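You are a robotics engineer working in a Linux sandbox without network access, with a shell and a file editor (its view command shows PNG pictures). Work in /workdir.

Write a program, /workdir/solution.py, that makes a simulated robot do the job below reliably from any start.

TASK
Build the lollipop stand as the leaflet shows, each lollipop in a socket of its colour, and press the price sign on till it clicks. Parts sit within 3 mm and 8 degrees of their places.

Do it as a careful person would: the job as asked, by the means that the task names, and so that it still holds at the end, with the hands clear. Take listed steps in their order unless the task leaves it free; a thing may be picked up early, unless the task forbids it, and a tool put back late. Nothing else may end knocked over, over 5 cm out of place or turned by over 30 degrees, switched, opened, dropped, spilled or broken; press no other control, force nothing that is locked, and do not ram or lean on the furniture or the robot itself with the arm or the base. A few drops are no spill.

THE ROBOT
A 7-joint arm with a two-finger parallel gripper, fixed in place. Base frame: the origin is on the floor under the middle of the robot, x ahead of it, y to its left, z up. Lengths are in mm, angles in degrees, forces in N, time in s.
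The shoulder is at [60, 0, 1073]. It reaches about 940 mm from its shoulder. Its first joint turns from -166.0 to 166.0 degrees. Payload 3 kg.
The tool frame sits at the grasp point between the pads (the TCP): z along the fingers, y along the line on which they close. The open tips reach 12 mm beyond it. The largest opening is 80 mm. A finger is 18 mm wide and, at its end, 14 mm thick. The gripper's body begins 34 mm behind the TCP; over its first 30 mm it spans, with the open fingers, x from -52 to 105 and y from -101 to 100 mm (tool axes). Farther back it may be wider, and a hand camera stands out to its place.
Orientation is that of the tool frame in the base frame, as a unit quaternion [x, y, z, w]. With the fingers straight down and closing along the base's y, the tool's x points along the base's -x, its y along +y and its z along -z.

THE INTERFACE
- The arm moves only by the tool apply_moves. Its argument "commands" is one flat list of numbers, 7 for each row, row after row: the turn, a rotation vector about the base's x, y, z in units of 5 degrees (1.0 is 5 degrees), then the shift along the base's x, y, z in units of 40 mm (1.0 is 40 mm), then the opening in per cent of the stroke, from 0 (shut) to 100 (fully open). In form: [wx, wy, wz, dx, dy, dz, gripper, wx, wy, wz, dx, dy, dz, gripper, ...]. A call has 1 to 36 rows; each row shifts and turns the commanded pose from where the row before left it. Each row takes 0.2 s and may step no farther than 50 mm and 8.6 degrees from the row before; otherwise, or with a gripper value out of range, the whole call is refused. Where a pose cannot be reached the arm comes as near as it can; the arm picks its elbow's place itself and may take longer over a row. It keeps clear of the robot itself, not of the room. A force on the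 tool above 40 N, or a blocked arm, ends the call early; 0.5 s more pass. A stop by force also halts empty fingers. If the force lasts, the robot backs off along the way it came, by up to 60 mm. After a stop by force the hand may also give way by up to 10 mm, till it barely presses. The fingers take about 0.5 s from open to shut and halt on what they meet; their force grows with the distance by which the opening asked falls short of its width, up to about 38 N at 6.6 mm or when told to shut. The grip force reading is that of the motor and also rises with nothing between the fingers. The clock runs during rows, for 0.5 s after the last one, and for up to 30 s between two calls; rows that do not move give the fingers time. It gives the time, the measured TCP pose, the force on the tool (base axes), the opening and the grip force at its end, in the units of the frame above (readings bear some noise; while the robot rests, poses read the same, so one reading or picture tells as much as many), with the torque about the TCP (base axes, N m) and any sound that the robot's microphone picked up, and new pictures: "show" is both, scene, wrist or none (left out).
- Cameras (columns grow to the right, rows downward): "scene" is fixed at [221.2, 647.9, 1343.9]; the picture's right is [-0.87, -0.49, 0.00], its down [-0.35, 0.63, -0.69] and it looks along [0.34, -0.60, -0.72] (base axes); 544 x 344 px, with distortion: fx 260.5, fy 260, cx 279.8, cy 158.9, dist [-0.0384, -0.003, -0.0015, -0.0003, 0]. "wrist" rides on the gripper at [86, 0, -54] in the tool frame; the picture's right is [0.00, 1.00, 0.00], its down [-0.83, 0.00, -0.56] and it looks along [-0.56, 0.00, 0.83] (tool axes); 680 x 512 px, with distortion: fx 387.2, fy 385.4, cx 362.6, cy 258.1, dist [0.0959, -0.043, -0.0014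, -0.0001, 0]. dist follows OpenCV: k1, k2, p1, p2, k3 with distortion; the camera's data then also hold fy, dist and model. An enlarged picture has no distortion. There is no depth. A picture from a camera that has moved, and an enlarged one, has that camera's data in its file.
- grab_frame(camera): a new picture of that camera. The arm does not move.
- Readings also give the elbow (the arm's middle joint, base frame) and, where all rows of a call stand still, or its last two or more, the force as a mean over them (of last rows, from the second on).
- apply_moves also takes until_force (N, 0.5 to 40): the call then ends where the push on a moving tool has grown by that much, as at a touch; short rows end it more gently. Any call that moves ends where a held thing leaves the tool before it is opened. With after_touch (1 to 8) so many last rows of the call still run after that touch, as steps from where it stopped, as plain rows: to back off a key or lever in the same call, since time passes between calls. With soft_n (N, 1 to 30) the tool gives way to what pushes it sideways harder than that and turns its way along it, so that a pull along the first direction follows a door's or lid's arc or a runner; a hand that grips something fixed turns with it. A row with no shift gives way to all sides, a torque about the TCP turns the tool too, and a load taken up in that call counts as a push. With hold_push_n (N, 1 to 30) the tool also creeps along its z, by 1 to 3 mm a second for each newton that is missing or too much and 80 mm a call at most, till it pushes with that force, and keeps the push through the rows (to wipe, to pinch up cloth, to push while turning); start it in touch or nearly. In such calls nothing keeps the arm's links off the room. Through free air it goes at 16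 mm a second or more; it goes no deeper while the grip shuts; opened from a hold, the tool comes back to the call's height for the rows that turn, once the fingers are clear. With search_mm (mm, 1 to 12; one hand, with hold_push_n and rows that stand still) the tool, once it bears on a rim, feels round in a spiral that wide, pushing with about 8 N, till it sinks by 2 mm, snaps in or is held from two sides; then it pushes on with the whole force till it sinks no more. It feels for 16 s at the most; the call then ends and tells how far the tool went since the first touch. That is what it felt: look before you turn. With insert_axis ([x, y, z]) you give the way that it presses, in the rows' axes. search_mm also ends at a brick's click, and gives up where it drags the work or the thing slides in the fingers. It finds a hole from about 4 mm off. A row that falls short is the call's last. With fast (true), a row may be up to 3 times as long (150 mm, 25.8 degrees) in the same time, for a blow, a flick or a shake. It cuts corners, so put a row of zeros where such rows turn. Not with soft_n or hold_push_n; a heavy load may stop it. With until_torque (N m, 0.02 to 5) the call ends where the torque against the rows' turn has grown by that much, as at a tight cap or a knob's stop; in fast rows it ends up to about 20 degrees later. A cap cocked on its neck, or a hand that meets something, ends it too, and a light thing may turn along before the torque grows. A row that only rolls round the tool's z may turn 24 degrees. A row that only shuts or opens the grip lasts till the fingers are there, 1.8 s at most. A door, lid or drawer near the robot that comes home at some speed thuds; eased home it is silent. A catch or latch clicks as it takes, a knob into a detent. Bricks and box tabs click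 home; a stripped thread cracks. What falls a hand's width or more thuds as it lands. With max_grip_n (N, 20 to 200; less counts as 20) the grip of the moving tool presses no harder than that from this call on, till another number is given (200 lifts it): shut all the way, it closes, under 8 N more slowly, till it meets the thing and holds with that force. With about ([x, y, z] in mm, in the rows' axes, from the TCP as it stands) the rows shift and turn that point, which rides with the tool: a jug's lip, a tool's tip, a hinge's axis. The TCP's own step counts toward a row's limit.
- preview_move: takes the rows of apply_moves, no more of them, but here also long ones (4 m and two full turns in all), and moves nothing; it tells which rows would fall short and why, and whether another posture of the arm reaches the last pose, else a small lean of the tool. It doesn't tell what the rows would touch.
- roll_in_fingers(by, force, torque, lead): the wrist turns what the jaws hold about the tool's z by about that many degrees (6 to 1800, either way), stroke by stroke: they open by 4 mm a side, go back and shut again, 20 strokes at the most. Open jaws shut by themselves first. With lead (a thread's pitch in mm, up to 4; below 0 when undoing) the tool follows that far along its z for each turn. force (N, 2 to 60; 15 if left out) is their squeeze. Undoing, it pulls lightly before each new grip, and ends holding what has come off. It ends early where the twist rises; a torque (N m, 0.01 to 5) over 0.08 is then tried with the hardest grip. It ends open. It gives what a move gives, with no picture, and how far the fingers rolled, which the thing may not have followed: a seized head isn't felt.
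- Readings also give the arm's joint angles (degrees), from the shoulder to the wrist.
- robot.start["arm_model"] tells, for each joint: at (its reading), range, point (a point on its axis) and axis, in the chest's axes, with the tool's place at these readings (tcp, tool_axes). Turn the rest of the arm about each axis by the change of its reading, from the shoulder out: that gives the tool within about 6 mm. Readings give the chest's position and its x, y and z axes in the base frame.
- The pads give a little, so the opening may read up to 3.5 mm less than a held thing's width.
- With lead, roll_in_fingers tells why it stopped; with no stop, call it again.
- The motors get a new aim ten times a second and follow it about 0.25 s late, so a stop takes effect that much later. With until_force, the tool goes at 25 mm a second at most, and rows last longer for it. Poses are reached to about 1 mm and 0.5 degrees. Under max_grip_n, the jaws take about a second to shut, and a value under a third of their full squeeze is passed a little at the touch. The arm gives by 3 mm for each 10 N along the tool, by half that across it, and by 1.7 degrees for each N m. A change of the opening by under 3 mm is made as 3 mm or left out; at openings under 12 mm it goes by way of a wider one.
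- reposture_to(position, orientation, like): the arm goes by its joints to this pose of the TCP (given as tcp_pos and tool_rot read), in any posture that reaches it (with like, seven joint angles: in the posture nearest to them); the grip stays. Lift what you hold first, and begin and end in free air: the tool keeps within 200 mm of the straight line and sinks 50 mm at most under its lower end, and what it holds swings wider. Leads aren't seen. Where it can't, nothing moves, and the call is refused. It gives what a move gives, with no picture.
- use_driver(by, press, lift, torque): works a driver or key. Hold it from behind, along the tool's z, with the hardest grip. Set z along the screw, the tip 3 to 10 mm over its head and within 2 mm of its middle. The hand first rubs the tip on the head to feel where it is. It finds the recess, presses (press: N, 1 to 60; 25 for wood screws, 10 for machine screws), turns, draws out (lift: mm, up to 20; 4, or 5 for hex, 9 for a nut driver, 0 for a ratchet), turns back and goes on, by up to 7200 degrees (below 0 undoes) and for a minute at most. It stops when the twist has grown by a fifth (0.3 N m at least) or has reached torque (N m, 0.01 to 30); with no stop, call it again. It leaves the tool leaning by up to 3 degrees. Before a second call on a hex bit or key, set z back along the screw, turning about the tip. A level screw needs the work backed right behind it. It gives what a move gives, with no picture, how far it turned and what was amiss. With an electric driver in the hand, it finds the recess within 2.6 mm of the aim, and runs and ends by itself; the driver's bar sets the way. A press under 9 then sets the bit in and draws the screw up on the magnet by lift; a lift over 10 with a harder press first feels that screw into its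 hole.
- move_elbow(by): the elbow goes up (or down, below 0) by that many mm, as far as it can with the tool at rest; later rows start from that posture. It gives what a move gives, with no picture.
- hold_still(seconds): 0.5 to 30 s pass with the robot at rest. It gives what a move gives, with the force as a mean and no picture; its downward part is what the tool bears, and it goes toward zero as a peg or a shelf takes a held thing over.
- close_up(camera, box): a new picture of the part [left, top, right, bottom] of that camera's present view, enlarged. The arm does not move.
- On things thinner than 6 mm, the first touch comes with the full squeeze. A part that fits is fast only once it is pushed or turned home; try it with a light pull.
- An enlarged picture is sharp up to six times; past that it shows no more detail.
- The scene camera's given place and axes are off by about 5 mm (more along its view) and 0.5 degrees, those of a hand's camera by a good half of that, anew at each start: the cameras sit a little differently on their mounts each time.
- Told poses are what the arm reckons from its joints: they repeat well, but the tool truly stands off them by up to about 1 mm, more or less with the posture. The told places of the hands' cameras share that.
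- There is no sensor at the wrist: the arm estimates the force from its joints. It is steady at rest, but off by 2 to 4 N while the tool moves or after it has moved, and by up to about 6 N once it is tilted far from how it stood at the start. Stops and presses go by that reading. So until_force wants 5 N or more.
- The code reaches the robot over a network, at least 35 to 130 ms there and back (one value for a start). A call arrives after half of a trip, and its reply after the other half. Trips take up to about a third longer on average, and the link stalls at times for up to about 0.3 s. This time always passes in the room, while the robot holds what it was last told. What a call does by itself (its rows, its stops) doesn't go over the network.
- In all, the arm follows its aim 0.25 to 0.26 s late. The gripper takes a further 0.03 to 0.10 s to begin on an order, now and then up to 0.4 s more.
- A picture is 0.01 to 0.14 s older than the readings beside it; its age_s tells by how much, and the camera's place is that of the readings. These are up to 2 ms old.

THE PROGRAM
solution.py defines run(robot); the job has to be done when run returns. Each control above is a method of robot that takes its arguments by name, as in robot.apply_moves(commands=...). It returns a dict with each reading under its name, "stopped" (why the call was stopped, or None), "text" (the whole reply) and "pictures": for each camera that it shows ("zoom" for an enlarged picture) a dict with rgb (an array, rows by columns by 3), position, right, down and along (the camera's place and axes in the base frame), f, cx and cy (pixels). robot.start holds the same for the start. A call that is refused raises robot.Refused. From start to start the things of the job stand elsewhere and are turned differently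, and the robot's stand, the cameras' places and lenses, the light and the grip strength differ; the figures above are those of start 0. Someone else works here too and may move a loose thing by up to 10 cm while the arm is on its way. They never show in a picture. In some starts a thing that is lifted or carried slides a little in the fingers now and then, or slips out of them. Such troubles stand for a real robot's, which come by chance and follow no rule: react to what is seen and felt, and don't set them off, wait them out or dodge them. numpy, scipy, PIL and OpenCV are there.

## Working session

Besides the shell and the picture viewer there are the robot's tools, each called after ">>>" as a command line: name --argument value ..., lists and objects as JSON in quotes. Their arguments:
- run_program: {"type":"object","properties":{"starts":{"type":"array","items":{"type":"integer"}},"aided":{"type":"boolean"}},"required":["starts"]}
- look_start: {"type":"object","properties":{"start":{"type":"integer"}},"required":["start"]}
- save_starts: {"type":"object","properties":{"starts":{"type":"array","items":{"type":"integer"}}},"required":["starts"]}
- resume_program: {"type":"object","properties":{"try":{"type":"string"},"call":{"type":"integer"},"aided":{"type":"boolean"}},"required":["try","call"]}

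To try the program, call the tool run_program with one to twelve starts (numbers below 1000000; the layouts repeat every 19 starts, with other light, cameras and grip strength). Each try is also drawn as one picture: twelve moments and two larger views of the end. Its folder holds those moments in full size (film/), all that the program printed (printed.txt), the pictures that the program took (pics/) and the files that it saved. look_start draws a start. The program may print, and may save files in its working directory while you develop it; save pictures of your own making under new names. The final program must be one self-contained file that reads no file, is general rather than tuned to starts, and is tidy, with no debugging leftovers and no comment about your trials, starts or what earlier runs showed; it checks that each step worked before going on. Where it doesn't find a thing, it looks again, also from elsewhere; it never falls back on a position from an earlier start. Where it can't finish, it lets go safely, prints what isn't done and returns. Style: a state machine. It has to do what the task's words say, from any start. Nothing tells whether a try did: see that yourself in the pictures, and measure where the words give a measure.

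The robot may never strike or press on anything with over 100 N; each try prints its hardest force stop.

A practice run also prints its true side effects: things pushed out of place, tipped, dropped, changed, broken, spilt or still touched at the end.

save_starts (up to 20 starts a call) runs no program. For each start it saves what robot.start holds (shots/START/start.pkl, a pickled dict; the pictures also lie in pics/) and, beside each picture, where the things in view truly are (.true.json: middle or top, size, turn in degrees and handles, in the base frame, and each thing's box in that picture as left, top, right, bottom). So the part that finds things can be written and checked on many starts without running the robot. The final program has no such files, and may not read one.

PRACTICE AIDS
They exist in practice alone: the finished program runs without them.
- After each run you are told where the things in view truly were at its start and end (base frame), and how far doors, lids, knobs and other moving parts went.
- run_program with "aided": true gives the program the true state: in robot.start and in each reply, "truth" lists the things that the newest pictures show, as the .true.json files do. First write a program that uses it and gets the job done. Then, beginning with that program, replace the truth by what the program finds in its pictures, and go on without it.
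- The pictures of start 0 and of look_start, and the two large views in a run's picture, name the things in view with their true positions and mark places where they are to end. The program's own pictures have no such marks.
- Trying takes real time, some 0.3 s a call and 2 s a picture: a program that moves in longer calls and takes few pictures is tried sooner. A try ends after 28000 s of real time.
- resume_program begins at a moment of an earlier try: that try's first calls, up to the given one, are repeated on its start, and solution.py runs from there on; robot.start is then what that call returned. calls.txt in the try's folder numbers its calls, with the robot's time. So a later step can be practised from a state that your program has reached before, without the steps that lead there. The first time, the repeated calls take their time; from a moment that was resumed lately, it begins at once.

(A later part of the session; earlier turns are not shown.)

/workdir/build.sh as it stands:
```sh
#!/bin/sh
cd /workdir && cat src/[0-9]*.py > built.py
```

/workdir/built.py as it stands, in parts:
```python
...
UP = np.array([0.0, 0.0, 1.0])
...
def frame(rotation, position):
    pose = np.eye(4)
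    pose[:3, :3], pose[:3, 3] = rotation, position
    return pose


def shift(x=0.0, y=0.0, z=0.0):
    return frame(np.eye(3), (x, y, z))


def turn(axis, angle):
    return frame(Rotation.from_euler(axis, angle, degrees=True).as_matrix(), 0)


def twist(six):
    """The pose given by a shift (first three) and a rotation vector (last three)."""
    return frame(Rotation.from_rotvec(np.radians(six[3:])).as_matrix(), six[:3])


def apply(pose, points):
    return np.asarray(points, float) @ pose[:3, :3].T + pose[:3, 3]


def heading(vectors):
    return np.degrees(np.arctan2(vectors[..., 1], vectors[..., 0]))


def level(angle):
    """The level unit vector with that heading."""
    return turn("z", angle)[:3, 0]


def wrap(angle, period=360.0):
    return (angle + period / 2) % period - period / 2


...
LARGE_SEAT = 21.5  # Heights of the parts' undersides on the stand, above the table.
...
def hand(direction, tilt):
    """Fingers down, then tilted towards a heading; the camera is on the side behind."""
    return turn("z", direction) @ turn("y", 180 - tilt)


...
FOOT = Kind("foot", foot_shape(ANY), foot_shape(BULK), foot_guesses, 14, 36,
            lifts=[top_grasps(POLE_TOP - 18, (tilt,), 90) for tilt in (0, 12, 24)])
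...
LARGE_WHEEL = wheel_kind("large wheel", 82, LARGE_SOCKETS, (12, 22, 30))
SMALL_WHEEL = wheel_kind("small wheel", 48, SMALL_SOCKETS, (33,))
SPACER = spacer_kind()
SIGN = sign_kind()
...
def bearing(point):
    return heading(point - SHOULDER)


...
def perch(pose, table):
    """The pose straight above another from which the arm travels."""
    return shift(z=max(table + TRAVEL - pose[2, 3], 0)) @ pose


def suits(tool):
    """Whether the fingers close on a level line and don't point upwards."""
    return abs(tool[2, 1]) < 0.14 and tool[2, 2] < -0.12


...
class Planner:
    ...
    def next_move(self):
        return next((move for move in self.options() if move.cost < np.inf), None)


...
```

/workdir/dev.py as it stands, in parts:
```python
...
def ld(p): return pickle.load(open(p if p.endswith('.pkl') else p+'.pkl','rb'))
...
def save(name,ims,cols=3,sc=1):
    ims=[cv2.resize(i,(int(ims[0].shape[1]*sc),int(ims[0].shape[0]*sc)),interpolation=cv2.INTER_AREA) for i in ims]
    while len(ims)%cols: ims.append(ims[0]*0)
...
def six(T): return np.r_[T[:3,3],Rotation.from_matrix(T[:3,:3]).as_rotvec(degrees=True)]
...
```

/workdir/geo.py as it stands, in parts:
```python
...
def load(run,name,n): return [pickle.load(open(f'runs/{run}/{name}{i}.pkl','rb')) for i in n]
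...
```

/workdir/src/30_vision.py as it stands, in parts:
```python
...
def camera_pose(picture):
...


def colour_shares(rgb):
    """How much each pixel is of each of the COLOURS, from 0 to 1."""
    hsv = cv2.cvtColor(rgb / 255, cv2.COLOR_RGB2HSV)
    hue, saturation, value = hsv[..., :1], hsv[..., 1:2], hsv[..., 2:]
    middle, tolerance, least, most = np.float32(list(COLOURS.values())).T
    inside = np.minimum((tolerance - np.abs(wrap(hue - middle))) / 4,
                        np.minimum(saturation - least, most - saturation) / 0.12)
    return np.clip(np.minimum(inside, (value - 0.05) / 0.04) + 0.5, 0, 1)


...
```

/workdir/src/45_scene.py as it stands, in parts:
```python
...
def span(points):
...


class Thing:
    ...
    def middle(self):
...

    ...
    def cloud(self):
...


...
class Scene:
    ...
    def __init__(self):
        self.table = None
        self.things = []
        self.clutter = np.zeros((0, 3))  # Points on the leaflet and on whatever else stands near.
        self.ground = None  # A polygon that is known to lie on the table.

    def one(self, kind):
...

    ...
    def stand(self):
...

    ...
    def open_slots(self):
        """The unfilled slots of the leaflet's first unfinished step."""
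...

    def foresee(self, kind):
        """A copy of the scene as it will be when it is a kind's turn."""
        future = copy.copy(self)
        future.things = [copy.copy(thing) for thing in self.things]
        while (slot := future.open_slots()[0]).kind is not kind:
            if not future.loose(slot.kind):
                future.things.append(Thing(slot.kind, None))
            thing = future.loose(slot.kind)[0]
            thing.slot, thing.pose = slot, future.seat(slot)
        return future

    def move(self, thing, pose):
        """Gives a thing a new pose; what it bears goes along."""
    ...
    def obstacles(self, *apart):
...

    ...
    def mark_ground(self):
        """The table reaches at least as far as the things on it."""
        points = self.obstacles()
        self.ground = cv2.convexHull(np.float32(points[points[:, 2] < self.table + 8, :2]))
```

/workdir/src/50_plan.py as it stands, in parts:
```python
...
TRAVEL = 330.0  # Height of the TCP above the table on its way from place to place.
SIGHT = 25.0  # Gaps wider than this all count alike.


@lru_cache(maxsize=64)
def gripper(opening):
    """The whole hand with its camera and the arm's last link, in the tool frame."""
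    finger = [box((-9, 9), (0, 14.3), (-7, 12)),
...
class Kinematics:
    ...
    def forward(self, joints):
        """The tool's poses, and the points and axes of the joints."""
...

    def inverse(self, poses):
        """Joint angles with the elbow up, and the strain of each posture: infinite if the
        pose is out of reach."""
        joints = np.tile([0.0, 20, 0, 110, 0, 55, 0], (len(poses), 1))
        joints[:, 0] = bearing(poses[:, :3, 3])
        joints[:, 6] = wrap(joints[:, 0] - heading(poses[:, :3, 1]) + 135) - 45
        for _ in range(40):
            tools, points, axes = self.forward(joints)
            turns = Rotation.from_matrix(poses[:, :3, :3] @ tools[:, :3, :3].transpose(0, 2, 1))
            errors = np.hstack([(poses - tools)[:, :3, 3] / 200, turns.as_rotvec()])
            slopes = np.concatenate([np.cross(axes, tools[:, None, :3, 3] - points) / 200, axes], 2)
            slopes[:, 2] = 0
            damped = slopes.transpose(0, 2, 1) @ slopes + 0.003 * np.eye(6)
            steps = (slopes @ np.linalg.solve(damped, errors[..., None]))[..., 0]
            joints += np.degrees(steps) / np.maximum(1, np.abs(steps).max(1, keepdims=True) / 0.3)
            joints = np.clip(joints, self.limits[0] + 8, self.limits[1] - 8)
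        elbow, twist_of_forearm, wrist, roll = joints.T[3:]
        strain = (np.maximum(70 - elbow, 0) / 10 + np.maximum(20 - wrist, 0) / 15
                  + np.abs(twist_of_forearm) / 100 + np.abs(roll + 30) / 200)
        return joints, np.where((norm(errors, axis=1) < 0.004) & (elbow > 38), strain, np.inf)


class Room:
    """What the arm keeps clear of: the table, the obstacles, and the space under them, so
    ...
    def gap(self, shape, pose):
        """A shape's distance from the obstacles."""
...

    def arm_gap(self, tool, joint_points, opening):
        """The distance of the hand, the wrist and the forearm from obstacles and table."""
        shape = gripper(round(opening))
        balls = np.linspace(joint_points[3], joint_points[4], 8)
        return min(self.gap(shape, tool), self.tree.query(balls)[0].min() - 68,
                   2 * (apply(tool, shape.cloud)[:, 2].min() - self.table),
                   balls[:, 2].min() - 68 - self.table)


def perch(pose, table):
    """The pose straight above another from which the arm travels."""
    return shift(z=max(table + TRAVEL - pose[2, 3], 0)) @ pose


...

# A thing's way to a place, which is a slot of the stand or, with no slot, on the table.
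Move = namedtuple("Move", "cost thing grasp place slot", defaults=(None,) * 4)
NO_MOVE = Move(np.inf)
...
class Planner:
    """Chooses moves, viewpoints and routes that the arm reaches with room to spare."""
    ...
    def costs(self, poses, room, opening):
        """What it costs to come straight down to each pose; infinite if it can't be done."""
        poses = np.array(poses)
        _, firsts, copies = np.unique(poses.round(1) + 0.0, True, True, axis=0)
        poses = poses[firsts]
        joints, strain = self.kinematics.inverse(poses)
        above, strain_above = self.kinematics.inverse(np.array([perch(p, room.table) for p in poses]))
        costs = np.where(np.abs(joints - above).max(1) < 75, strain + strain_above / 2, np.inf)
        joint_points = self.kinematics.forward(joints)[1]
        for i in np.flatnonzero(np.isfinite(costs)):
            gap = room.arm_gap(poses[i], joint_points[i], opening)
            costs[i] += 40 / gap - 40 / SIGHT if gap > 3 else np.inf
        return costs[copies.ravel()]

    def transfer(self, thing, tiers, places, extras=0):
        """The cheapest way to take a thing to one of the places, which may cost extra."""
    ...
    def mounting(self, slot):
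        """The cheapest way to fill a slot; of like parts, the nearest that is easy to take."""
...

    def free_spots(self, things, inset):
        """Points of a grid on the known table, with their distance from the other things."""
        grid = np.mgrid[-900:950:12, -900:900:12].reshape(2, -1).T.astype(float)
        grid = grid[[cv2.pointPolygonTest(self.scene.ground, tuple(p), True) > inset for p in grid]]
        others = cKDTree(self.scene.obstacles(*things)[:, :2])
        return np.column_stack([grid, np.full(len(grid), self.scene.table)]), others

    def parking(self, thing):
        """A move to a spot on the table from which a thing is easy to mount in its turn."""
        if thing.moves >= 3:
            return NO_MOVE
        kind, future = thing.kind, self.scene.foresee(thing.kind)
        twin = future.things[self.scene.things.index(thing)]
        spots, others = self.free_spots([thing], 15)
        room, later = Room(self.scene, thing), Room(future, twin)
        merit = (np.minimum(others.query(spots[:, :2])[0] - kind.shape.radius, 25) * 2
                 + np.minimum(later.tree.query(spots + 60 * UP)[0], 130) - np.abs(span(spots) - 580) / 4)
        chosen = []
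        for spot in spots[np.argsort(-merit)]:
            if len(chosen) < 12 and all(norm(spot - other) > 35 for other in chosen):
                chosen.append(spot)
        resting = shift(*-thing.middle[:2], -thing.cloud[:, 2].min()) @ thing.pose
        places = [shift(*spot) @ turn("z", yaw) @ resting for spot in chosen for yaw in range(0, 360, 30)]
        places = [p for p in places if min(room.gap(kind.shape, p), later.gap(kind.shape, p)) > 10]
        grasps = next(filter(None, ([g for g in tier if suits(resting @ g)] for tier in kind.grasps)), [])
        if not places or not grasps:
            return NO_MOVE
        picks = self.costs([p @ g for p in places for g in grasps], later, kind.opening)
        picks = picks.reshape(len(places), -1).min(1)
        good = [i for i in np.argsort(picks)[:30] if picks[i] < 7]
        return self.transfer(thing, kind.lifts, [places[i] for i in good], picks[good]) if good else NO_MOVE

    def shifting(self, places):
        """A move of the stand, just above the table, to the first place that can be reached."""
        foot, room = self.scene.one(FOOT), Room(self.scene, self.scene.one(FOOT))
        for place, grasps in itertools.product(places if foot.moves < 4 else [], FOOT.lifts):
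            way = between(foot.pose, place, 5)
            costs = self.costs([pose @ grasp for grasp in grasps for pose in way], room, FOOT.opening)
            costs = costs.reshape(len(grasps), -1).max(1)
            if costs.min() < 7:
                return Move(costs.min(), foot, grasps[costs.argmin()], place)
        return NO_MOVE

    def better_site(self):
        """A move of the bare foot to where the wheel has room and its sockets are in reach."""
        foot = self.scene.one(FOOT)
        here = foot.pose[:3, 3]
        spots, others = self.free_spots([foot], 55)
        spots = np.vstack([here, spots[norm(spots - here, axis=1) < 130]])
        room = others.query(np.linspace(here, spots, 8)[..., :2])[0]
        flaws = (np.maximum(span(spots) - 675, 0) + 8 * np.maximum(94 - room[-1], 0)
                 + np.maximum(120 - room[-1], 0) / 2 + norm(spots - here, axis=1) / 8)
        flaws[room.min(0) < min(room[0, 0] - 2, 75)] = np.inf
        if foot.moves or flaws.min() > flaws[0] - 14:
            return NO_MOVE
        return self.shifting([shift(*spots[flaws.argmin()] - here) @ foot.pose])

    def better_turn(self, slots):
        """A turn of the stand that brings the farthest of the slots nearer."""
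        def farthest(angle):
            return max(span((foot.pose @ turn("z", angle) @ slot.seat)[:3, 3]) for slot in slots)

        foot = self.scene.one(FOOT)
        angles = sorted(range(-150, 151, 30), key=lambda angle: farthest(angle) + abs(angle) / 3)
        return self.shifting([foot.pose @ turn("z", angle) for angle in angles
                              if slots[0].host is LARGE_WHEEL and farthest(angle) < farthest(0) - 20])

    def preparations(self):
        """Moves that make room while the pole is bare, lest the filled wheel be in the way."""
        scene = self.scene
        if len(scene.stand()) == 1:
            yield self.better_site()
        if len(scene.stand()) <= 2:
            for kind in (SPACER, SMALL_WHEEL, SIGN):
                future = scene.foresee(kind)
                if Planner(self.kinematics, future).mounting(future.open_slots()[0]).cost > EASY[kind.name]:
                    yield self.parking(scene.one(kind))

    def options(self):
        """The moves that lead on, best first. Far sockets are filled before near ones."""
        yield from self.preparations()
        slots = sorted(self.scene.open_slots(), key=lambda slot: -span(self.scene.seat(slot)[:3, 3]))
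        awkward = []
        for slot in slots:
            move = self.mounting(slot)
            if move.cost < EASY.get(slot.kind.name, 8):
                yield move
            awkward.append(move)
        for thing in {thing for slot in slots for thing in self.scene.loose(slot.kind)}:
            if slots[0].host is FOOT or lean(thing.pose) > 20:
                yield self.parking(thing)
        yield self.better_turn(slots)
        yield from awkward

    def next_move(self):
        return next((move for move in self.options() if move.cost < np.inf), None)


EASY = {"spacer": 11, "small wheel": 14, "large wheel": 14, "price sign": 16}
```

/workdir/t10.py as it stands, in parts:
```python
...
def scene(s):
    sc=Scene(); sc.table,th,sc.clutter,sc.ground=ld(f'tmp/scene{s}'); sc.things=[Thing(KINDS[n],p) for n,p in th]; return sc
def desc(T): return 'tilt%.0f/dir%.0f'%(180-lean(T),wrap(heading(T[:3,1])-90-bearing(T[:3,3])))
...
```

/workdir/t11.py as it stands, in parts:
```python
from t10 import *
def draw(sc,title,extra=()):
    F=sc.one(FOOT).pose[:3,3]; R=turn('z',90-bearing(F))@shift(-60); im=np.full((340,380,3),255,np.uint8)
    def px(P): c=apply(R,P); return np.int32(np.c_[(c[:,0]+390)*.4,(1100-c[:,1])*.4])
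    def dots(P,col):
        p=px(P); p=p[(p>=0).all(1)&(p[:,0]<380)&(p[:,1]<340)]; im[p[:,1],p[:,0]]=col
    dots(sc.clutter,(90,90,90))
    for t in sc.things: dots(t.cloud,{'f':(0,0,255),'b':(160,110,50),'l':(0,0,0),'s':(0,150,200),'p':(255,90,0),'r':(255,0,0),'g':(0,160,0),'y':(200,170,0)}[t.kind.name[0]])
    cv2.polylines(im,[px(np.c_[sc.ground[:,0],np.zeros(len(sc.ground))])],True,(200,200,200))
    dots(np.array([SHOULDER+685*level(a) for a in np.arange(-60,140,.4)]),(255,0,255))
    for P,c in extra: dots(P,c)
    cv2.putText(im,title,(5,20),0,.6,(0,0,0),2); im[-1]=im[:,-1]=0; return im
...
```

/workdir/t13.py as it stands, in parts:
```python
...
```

View /workdir/tmp/a.png

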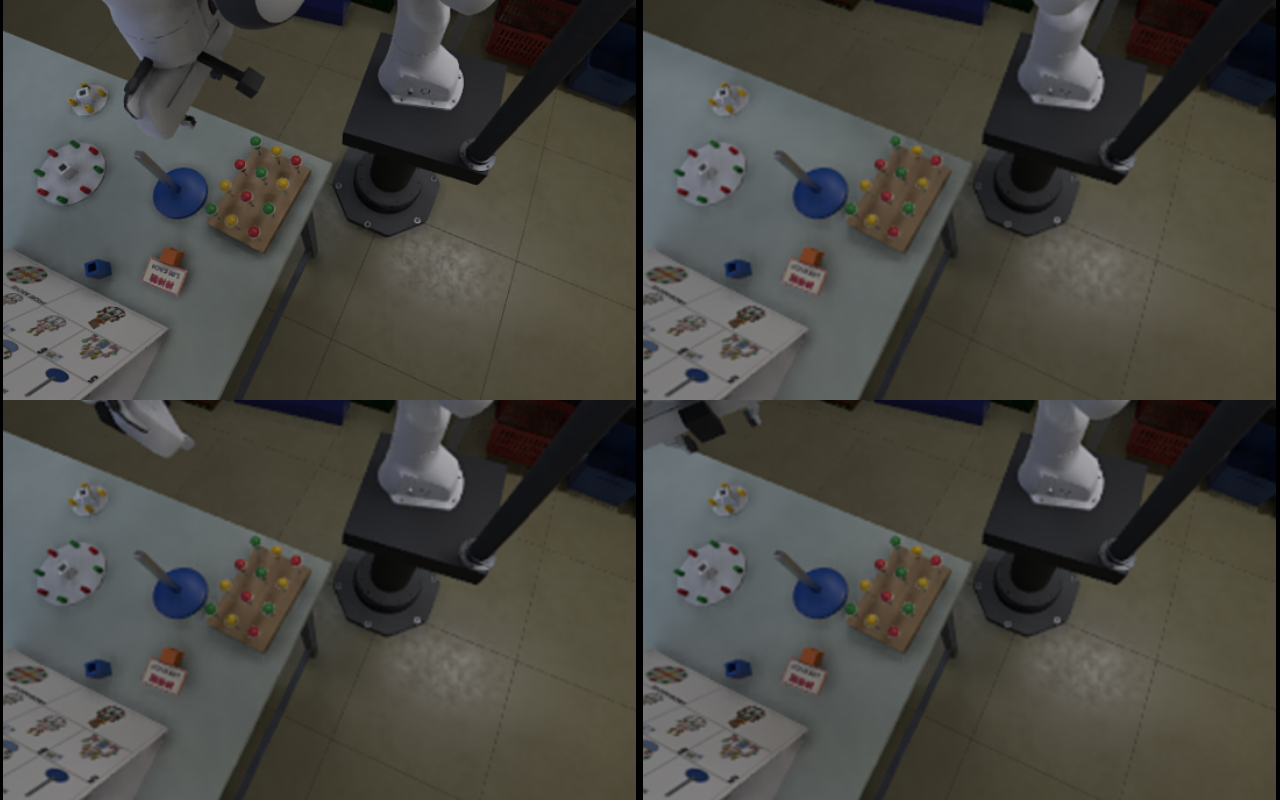

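```bash
cd /workdir && python - <<'E'
p='src/50_plan.py'; s=open(p).read()
def rep(a,b):
    global s
    assert s.count(a)==1,a
    s=s.replace(a,b)
rep('''SIGHT = 25.0  # Gaps wider than this all count alike.
''','''SIGHT = 25.0  # Gaps wider than this all count alike.
EASY = 11.0  # A move that costs more is cramped or stretched.
# Balls that enclose the forearm: along it from the wrist, along the wrist's axis, and radius.
FOREARM = np.array([(0, 0, 58), (0, 35, 58), (0, 70, 58), (-60, 0, 38), (-60, 80, 42), (-110, 0, 35),
                    (-110, 70, 42), (-160, 0, 48), (-160, 50, 48), (-210, 0, 64), (-270, 0, 66)])
''')
rep('''    def inverse(self, poses):''','''    def bodies(self, joints):
        """The tool's poses, each with the middles of the FOREARM's balls."""
        tools, points, axes = self.forward(joints)
        return list(zip(tools, points[:, 4:5] + FOREARM[:, :2] @ axes[:, 4:6]))

    def inverse(self, poses):''')
a=s.index('    def arm_gap'); b=s.index('def perch')
s=s[:a]+'''    def arm_gap(self, tool, balls, opening):
        """The distance of the hand and the forearm from obstacles and table. The table's
        height is known so well that a gap to it counts double."""
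        shape = gripper(round(opening))
        to_balls = np.minimum(self.tree.query(balls)[0], balls[:, 2] - self.table) - FOREARM[:, 2]
        to_table = apply(tool, shape.cloud)[:, 2].min() - self.table
        return min(self.gap(shape, tool), to_balls.min(), 2 * to_table)


'''+s[b:]
rep('''        joint_points = self.kinematics.forward(joints)[1]
''','''        bodies = self.kinematics.bodies(joints)
''')
rep('room.arm_gap(poses[i], joint_points[i], opening)','room.arm_gap(*bodies[i], opening)')
rep('''        grid = grid[[cv2.pointPolygonTest(self.scene.ground, tuple(p), True) > inset for p in grid]]
''','''        grid = grid[self.scene.inset(grid) > inset]
''')
rep("self.free_spots([thing], 15)","self.free_spots([thing], 0.7 * kind.shape.radius)")
rep('''        places = [p for p in places if min(room.gap(kind.shape, p), later.gap(kind.shape, p)) > 10]
''','''        places = [p for p in places if min(room.gap(kind.shape, p), later.gap(kind.shape, p)) > 10
                  and self.scene.inset(apply(p, kind.shape.cloud)).min() > -5]
''')
a=s.index('    def better_site'); b=s.index('    def options')
s=s[:a]+'''    def better_site(self):
        """A move of the stand to where its wheel has room and the sockets are in reach."""
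        foot = self.scene.one(FOOT)
        here = foot.pose[:3, 3]
        room = Room(self.scene, self.scene.one(LARGE_WHEEL), foot)
        cramped = room.gap(LARGE_WHEEL.shape, foot.pose @ shift(z=LARGE_SEAT)) < 3
        spots, others = self.free_spots(self.scene.stand(), 55)
        spots = np.vstack([here, spots[norm(spots - here, axis=1) < 130]])
        gaps = others.query(np.linspace(here, spots, 8)[..., :2])[0]
        flaws = (np.maximum(span(spots) - 675, 0) + 8 * np.maximum(94 - gaps[-1], 0)
                 + np.maximum(120 - gaps[-1], 0) / 2 + norm(spots - here, axis=1) / 8)
        flaws[gaps.min(0) < min(gaps[0, 0] - 2, 90)] = np.inf
        site = spots[flaws.argmin()]
        if cramped or span(here) > max(698, span(site) + 25):
            return self.shifting([shift(*site - here) @ foot.pose])
        return NO_MOVE

    def better_turn(self, slots):
        """A turn of the stand that brings the farthest of the slots nearer."""
        def farthest(angle):
            return max(span((wheel.pose @ turn("z", angle) @ slot.seat)[:3, 3]) for slot in slots)

        foot, wheel = self.scene.one(FOOT), self.scene.one(LARGE_WHEEL)
        angles = sorted(range(-150, 151, 30), key=lambda angle: farthest(angle) + abs(angle) / 3)
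        return self.shifting([foot.pose @ turn("z", angle) for angle in angles
                              if slots[0].host is LARGE_WHEEL and farthest(angle) < farthest(0) - 20])

    def preparations(self):
        """Moves that make room before any lollipops stand in the way."""
        scene = self.scene
        if len(scene.stand()) <= 2:
            yield self.better_site()
        if len(scene.stand()) == 2:
            for kind in (SPACER, SMALL_WHEEL, SIGN):
                future = scene.foresee(kind)
                if Planner(self.kinematics, future).mounting(future.open_slots()[0]).cost > EASY:
                    yield self.parking(scene.one(kind))

'''+s[b:]
rep("move.cost < EASY.get(slot.kind.name, 8)","move.cost < EASY")
s=s[:s.index('\n\nEASY = {')]
open(p,'w').write(s)
p='src/45_scene.py'; s=open(p).read()
rep('''        self.ground = cv2.convexHull(np.float32(points[points[:, 2] < self.table + 8, :2]))
''','''        self.ground = ConvexHull(points[points[:, 2] < self.table + 8, :2]).equations

    def inset(self, points):
        """How far points lie inside the known part of the table."""
        return -(points[:, :2] @ self.ground[:, :2].T + self.ground[:, 2]).max(1)
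''')
rep("# A polygon that is known to lie on the table.","# The sides of a polygon that is known to lie on the table.")
open(p,'w').write(s)
p='t10.py'; s=open(p).read()
rep("for n,p in th]; return sc","for n,p in th]; sc.poly=sc.ground; sc.mark_ground(); return sc")
open(p,'w').write(s)
p='t11.py'; s=open(p).read(); s=s.replace('sc.ground','sc.poly'); open(p,'w').write(s)
E
./build.sh; (python t13.py 0 1 2 3 4 5 6 7 8 9 > tmp/o1 & python t13.py 10 11 12 13 14 15 16 17 18 > tmp/o2; wait); cat tmp/o1 tmp/o2; python -c "
from dev import *
save('tmp/a.png',[np.load(f'tmp/map{s}.npy') for s in range(19)],5)"
```

```text
0 723  fo0[->676 d56 r0] la3(22) pr6[->593 d17 r90] re3 gr3 gr3 re2 re4 gr1 gr4 re3 sp8(15) sm6(33) ye2 ye2 ye3 ye2 pr7(72) 4s
1 721  fo0[->673 d48 r0] la2(12) pr3[->584 d158 r30] re4 gr3 gr3 re2 re3 gr2 gr3 re3 sp4 sm6(33) ye2 ye2 ye4 ye2 pr5(72) 4s
2 661  la2(12) sp2[->582 d178 r30] gr2 re3 re3 gr2 gr2 re3 re4 gr4 sp1 sm6(33) ye2 ye2 ye2 ye3 pr7(72) 3s
3 648  la3(12) sp4[->546 d220 r90] pr4[->585 d206 r120] gr2 re3 re3 gr3 gr2 re4 re2 gr4 sp1 sm10(33) ye2 ye3 ye4 ye2 pr7(72) 4s
4 513  la3(12) re2 gr2 gr2 re2 re4 gr1 gr3 re7(12) sp6(30) sm6(33) ye2 ye2 ye2 ye3 pr7(72) 4s
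5 736  fo0[->678 d63 r0] la3(12) pr7[->752 d190 r90] re4 gr3 gr3 re2 re4 gr1 gr3 re3 sp1 sm8(33) ye2 ye2 ye4 ye2 pr7(72) 5s
6 706  la5(22) sp7(30)[->630 d327 r150] pr7[->747 d319 r180] fo0[->671 d59 r0] gr3 re3 re3 gr3 gr2 re3 re2 gr4 sp6(14) sm9(32) ye2 ye3 ye3 ye2 pr7(71) 5s
7 777  fo1(12)[->673 d112 r0] la3(12) gr3 re4 re4 gr3 gr2 re4 re3 gr4 sp2 sm6(33) ye2 ye2 ye2 ye5 pr10(80) 4s
8 684  la3(22) gr3 re3 re4 gr2 gr3 re3 re3 gr3 sp1 sm6(33) ye2 ye2 ye3 ye2 STUCK:price sign 4s
9 570  la3(12) pr3[->581 d81 r90] gr2 re3 re4 gr3 gr3 re4 re2 gr3 sp5(15) sm9(33) ye2 ye2 ye3 ye2 pr6(72) 4s
10 690  la4(12) re5 gr3 gr3 re3 re3 gr1 gr3 re3 sp5(14) sm6(33) ye2 ye2 ye3 ye2 pr2[->631 d114 r0] pr5(72) 6s
11 608  la2(12) re2 gr2 gr3 re2 re3 gr2 gr3 re3 sp2 sm6(33) ye2 ye2 ye2 ye2 pr5(72) 3s
12 686  la2(12) gr4 re4 re3 gr3 gr2 re4 re2 gr5 sp4 sm6(33) ye2 ye3 ye2 ye2 pr7(72) 3s
13 781  fo0(12)[->738 d43 r0] la9(22) pr9[->665 d30 r30] gr6(12) re5 re4 gr2 gr4 re3 fo1[->738 d0 r150] re3 gr6 sp2 sm7(33) ye4 ye4 ye3 ye3 pr7(72) 36s
14 521  la4(22) re3 gr2 gr3 re3 re3 gr2 gr3 re3 sp3 sm7(33) ye2 ye2 ye2 ye2 pr6(72) 3s
15 737  fo0[->677 d60 r0] la3(12) pr5[->557 d108 r120] re3 gr3 gr3 re2 re4 gr2 gr3 re6(12) sp1 sm6(33) ye2 ye2 ye4 ye3 pr7(72) 4s
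16 636  la3(22) sp13(30)[->646 d374 r150] pr3[->710 d44 r60] gr2 re4 re4 gr3 gr3 re3 re3 gr5 sp1 sm6(33) ye2 ye2 ye3 ye3 pr6(72) 6s
17 610  la4(12) gr2 re3 re3 gr3 gr3 re3 re3 gr4 sp9(15) sm7(33) ye3 ye2 ye3 ye2 pr9(80) 3s
18 711  la6(22) sp11(30)[->646 d337 r120] re4 gr3 gr2 re4 re3 gr3 fo1[->711 d0 r150] gr5(11) re3 sp1 sm7(33) ye3 ye2 ye3 ye4 pr9(80) 19s
```

```bash
cd /workdir && cat > t12.py <<'E'
from t13 import *
def why(sc,t,T):
    room=Room(sc,t); q,st=kin.inverse(np.array([T,perch(T,sc.table)])); b=kin.bodies(q)[0]
    return '%s st %.1f/%.1f hand %.1f all %.1f q %s'%(desc(T),*st,room.gap(gripper(t.kind.opening),T),room.arm_gap(*b,t.kind.opening),q[0,3:].round())
sc=scene(8); pl=Planner(kin,sc); m=pl.next_move(); m.thing.slot=m.slot; m.thing.pose=m.place; t=sc.one(SIGN)
for g in sum(SIGN.lifts,[]):
    if suits(t.pose@g): print(why(sc,t,t.pose@g))
o=pl.transfer
def tr(thing,tiers,places,extras=0):
    print([(round(span(p[:3,3])),round(bearing(p[:3,3])),round(wrap(heading(p[:3,2])-bearing(p[:3,3])))) for p in places],extras); return o(thing,tiers,places,extras)
pl.transfer=tr; print(pl.parking(t).cost)
E
python t12.py
```

```text
tilt0/dir-25 st 0.7/2.0 hand 11.9 all -24.4 q [66.  0. 52. 25.]
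tilt0/dir155 st 1.0/2.3 hand 11.9 all -24.4 q [  66.    0.   52. -155.]
tilt15/dir-25 st inf/inf hand 15.0 all 10.1 q [21.  6. 87. 23.]
tilt15/dir155 st inf/inf hand 15.0 all 10.2 q [  21.    6.   87. -157.]
tilt15/dir-25 st 0.5/0.4 hand 5.0 all 1.3 q [ 82. -13.  29.  37.]
tilt15/dir155 st 0.7/0.7 hand 5.0 all 1.2 q [  82.  -13.   29. -143.]
tilt30/dir-25 st inf/inf hand 12.9 all -2.3 q [41. 11. 88. 20.]
tilt30/dir155 st inf/inf hand 12.9 all -2.2 q [  41.   11.   88. -160.]
tilt30/dir-25 st 1.3/0.6 hand -1.9 all -1.9 q [ 87. -50.  15.  70.]
tilt30/dir155 st 1.2/0.8 hand -4.7 all -4.7 q [  87.  -50.   15. -110.]
[(583, 10, 17), (548, 11, 16), (578, 6, 20), (595, 8, 48), (559, 9, 48), (591, 5, 52), (583, 12, -16), (548, 13, -16), (579, 8, 79), (652, 8, 79), (615, 7, 79), (611, 4, 83), (587, 11, -44), (594, 14, -47), (560, 15, -48), (631, 18, -51), (646, 11, 75), (632, 14, -48), (746, 8, 108), (711, 9, 108), (673, 8, 109), (636, 7, 109), (600, 8, 109), (632, 4, 112), (614, 15, -78), (652, 15, -78), (690, 15, -79), (613, 18, -82), (651, 18, -82), (783, 12, 135)] [1.11 1.11 1.12 1.21 1.22 1.23 1.26 1.27 1.52 1.52 1.53 1.56 1.59 1.63 1.63 1.68 1.77 1.8  1.82 1.82 1.84 1.86 1.87 1.9  1.96 1.97 1.98 2.   2.   2.03]
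inf
```

```bash
cd /workdir && python - <<'E'
p='src/50_plan.py'; s=open(p).read()
def rep(a,b):
    global s
    assert s.count(a)==1,a
    s=s.replace(a,b)
a=s.index('    def free_spots'); b=s.index('    def shifting')
s=s[:a]+'''    def parking(self, thing):
        """A move to a spot on the table from which a thing is easy to mount in its turn."""
        scene, kind = self.scene, thing.kind
        future = scene.foresee(kind)
        room, later = Room(scene, thing), Room(future, future.things[scene.things.index(thing)])
        spots = scene.grid(0.7 * kind.shape.radius)
        merit = (2 * np.minimum(scene.gaps(spots, thing) - kind.shape.radius, 25)
                 + np.minimum(later.tree.query(spots + 60 * UP)[0], 130) - np.abs(span(spots) - 580) / 4)
        resting = shift(*-thing.middle[:2], -thing.cloud[:, 2].min()) @ thing.pose
        places = [shift(*spot) @ turn("z", yaw) @ resting
                  for spot in thinned(spots, merit, 30)[:16] for yaw in range(0, 360, 30)]
        places = [place for place in places if scene.inset(apply(place, kind.shape.cloud)).min() > -5
                  and min(room.gap(kind.shape, place), later.gap(kind.shape, place)) > 10]
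        grasps = next(filter(None, ([g for g in tier if suits(resting @ g)] for tier in kind.grasps)), [])
        if thing.moves >= 3 or not places or not grasps:
            return NO_MOVE
        picks = self.costs([place @ grasp for place in places for grasp in grasps], later, kind.opening)
        picks = picks.reshape(len(places), -1).min(1)
        good = [i for i in np.argsort(picks)[:40] if picks[i] < 6]
        return self.transfer(thing, kind.lifts, [places[i] for i in good], picks[good]) if good else NO_MOVE

'''+s[b:]
a=s.index('    def better_site'); b=s.index('    def better_turn')
s=s[:a]+'''    def sites(self):
        """Poses near the stand to which it could go straight, best first: with room for
        its wheel and with the far sockets in reach."""
        stand = self.scene.stand()
        pose = self.scene.one(FOOT).pose
        spots = np.vstack([pose[:3, 3], self.scene.grid(55)])
        spots = spots[norm(spots - spots[0], axis=1) < 130]
        gaps = self.scene.gaps(np.linspace(spots[0], spots, 8), *stand)
        flaws = (np.maximum(span(spots) - 675, 0) + 8 * np.maximum(94 - gaps[-1], 0)
                 + np.maximum(120 - gaps[-1], 0) / 2 + norm(spots - spots[0], axis=1) / 8)
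        free = gaps.min(0) > min(gaps[0, 0] - 2, 90)
        return [shift(*spot - spots[0]) @ pose for spot in thinned(spots[free], -flaws[free], 22)]

    def better_site(self):
        """A move of the stand, if its wheel lacks room or it can come much nearer."""
        foot, site = self.scene.one(FOOT), self.sites()[0]
        room = Room(self.scene, self.scene.one(LARGE_WHEEL), foot)
        cramped = room.gap(LARGE_WHEEL.shape, foot.pose @ shift(z=LARGE_SEAT)) < 3
        far = span(foot.middle) > max(698, span(site[:3, 3]) + 25)
        return self.shifting([site] if cramped or far else [])

    def making_way(self, thing):
        """A move of the stand that lets the hand get at a thing."""
        def frees(site):
            trial = self.scene.twin()
            trial.move(trial.one(FOOT), site)
            room = Room(trial, trial.things[self.scene.things.index(thing)])
            return self.costs(picks, room, thing.kind.opening).min() < 7

        picks = [thing.pose @ g for tier in thing.kind.lifts for g in tier if suits(thing.pose @ g)]
        if not picks or frees(self.scene.one(FOOT).pose):
            return NO_MOVE
        return self.shifting(itertools.islice(filter(frees, self.sites()[:30]), 2))

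'''+s[b:]
rep('''        foot, room = self.scene.one(FOOT), Room(self.scene, self.scene.one(FOOT))
        for place, grasps in itertools.product(places if foot.moves < 4 else [], FOOT.lifts):
''','''        foot = self.scene.one(FOOT)
        if foot.moves >= 5 or any(t.slot and t.slot.host is SMALL_WHEEL for t in self.scene.things):
            return NO_MOVE
        room = Room(self.scene, foot)
        for place, grasps in itertools.product(places, FOOT.lifts):
''')
rep('''                    yield self.parking(scene.one(kind))
''','''                    yield self.parking(scene.one(kind))
                    yield self.making_way(scene.one(kind))
''')
rep('''                yield self.parking(thing)
''','''                yield self.parking(thing)
                yield self.making_way(thing)
''')
rep('''# A thing's way to a place''','''def thinned(points, merit, spacing):
    """The points by falling merit, without those that lie near a better one."""
    kept = []
    for point in points[np.argsort(-merit)]:
        if not kept or norm(kept - point, axis=1).min() > spacing:
            kept.append(point)
    return kept


# A thing's way to a place''')
rep('''    def next_move(self):
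        return next((move for move in self.options() if move.cost < np.inf), None)
''','''    def next_move(self):
        return next((move for move in self.options() if move.cost < np.inf), None)

    def viewpoint(self, point, aside=0):
        """A pose at travelling height from which the camera looks down at a point, with the
        hand turned aside from the arm's line by about that angle; None if there is none."""
        poses, extras = [], []
        for swing, tilt in itertools.product((0, -25, 25, -50, 50), (-10, 0, 10, 20, 30)):
            camera = hand(bearing(point) + aside + swing, tilt) @ NOMINAL_MOUNT
            ray = camera[:3, :3] @ [0, -0.2, 1]
            drop = self.scene.table + TRAVEL + camera[2, 3] - point[2]
            poses.append(shift(*point + ray * drop / ray[2]) @ frame(camera[:3, :3], 0) @ inv(NOMINAL_MOUNT))
            extras.append(abs(swing) / 25 + abs(tilt) / 15)
        costs = self.costs(poses, Room(self.scene), 80) + extras
        return poses[costs.argmin()] if costs.min() < np.inf else None

    def route(self, joints, goal, opening, held, grip):
        """The poses by which the arm, going by its joints, gets to a goal with the most room.
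        `grip` is the held thing's pose in the tool frame."""
        def drawn_in(pose, rise):
            inward = level(bearing(pose[:3, 3])) * min(560 - span(pose[:3, 3]), 0)
            return shift(*inward + rise * UP) @ pose

        def width(stops):
            postures, strain = self.kinematics.inverse(np.array(stops))
            way = np.linspace(np.vstack([joints, postures[:-1]]), postures, 12)[1:-1].reshape(-1, 7)
            bodies = self.kinematics.bodies(way)
            gaps = [room.arm_gap(tool, balls, opening) for tool, balls in bodies]
            gaps += [room.gap(held.kind.shape, tool @ grip) for tool, _ in bodies if held]
            return min(gaps) if np.isfinite(strain).all() else -np.inf

        room = Room(self.scene, held)
        start = self.kinematics.forward(joints[None])[0][0]
        routes = [[goal]] + [[drawn_in(end, rise) for end in ends] + [goal] for rise in (40, 110)
                             for ends in ([start], [goal], [start, goal])]
        return next((stops for stops in routes if width(stops) > 18), None) or max(routes, key=width)
''')
open(p,'w').write(s)

p='src/45_scene.py'; s=open(p).read()
rep('''        future = copy.copy(self)
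        future.things = [copy.copy(thing) for thing in self.things]
''','''        future = self.twin()
''')
rep('''    def foresee(self, kind):''','''    def twin(self):
        twin = copy.copy(self)
        twin.things = [copy.copy(thing) for thing in self.things]
        return twin

    def foresee(self, kind):''')
s+='''
    def grid(self, inset):
        """Points on the known part of the table, that far inside it."""
        points = np.mgrid[-900:1000:12, -900:900:12, 0:1].reshape(3, -1).T + self.table * UP
        return points[self.inset(points) > inset]

    def gaps(self, points, *apart):
        """The points' distances from the nearest thing, as seen from above."""
        return cKDTree(self.obstacles(*apart)[:, :2]).query(points[..., :2])[0]
'''
open(p,'w').write(s)
p='src/30_vision.py'; s=open(p).read()
rep('''def colour_shares''','''NOMINAL_MOUNT = twist(np.array([86.55, 0.37, -54.5, -26.78, -26.78, 87.09]))


def colour_shares''')
open(p,'w').write(s)
E
./build.sh; python t13.py 8 16 13; python - <<'E'
import pickle,numpy as np
from dev import *
s=ld('shots/3/start'); print(s['pictures']['wrist'].keys())
T=frame(Rotation.from_quat(s['tool_rot']).as_matrix(),s['tcp_pos']); print(six(inv(T)@camera_pose(s['pictures']['wrist'])))
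for n in('sv0','sv3','lf0','f80','ro1'):
    p=ld('data/3/'+n); print(six(inv(frame(p['R'],p['tcp']))@camera_pose(p)))
E
grep -rn "heard" runs/0*/printed.txt | head -3; grep -n "sound\|snap" runs/010_start2/printed.txt | head
```

```text
8 684  la3(22) fo0[->653 d42 r0] pr11(30)[->685 d85 r60] gr2 re3 re3 gr2 gr3 re3 re3 gr4 sp3 sm7(33) ye2 ye2 ye4 ye2 pr7(72) 3s
16 636  la3(22) sp13(30)[->557 d369 r150] pr2[->673 d396 r0] gr2 re4 re4 gr3 gr3 re3 re3 gr5 sp1 sm6(33) ye2 ye2 ye3 ye3 pr6(72) 3s
13 781  fo0(12)[->738 d43 r0] la9(22) pr9[->655 d20 r30] gr6(12) re5 re4 gr2 gr4 re3 fo1[->738 d0 r150] re3 gr6 sp2 sm7(33) ye4 ye4 ye3 ye3 pr6(72) 18s
dict_keys(['position', 'right', 'down', 'along', 'f', 'cx', 'cy', 'fy', 'dist', 'model', 'age_s', 'rgb'])
[ 86.8    0.03 -54.5  -26.85 -26.81  87.1 ]
[ 86.56   0.12 -54.58 -26.84 -26.77  87.13]
[ 86.38   0.71 -54.4  -26.84 -26.93  87.12]
[ 86.33   0.83 -54.49 -26.74 -26.86  87.15]
[ 86.38   0.35 -54.3  -26.81 -26.78  87.17]
[ 86.82   0.7  -54.66 -26.9  -26.84  87.25]
runs/010_start2/printed.txt:10:15 {'t': 53.3, 'tcp_pos': [589.1, 263.5, 1024.0], 'tool_rot': [-0.676, 0.737, -0.002, -0.001], 'ft_force': [0.7, 0.0, 0.2], 'wrist_torque': [-0.14, 0.12, -0.06], 'gripper_width': 8.1, 'grasp_force': 0.2, "joints allow a turn about the tool's z of": [180.0, -150.0], 'heard': 'snap'}
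10:15 {'t': 53.3, 'tcp_pos': [589.1, 263.5, 1024.0], 'tool_rot': [-0.676, 0.737, -0.002, -0.001], 'ft_force': [0.7, 0.0, 0.2], 'wrist_torque': [-0.14, 0.12, -0.06], 'gripper_width': 8.1, 'grasp_force': 0.2, "joints allow a turn about the tool's z of": [180.0, -150.0], 'heard': 'snap'}
```

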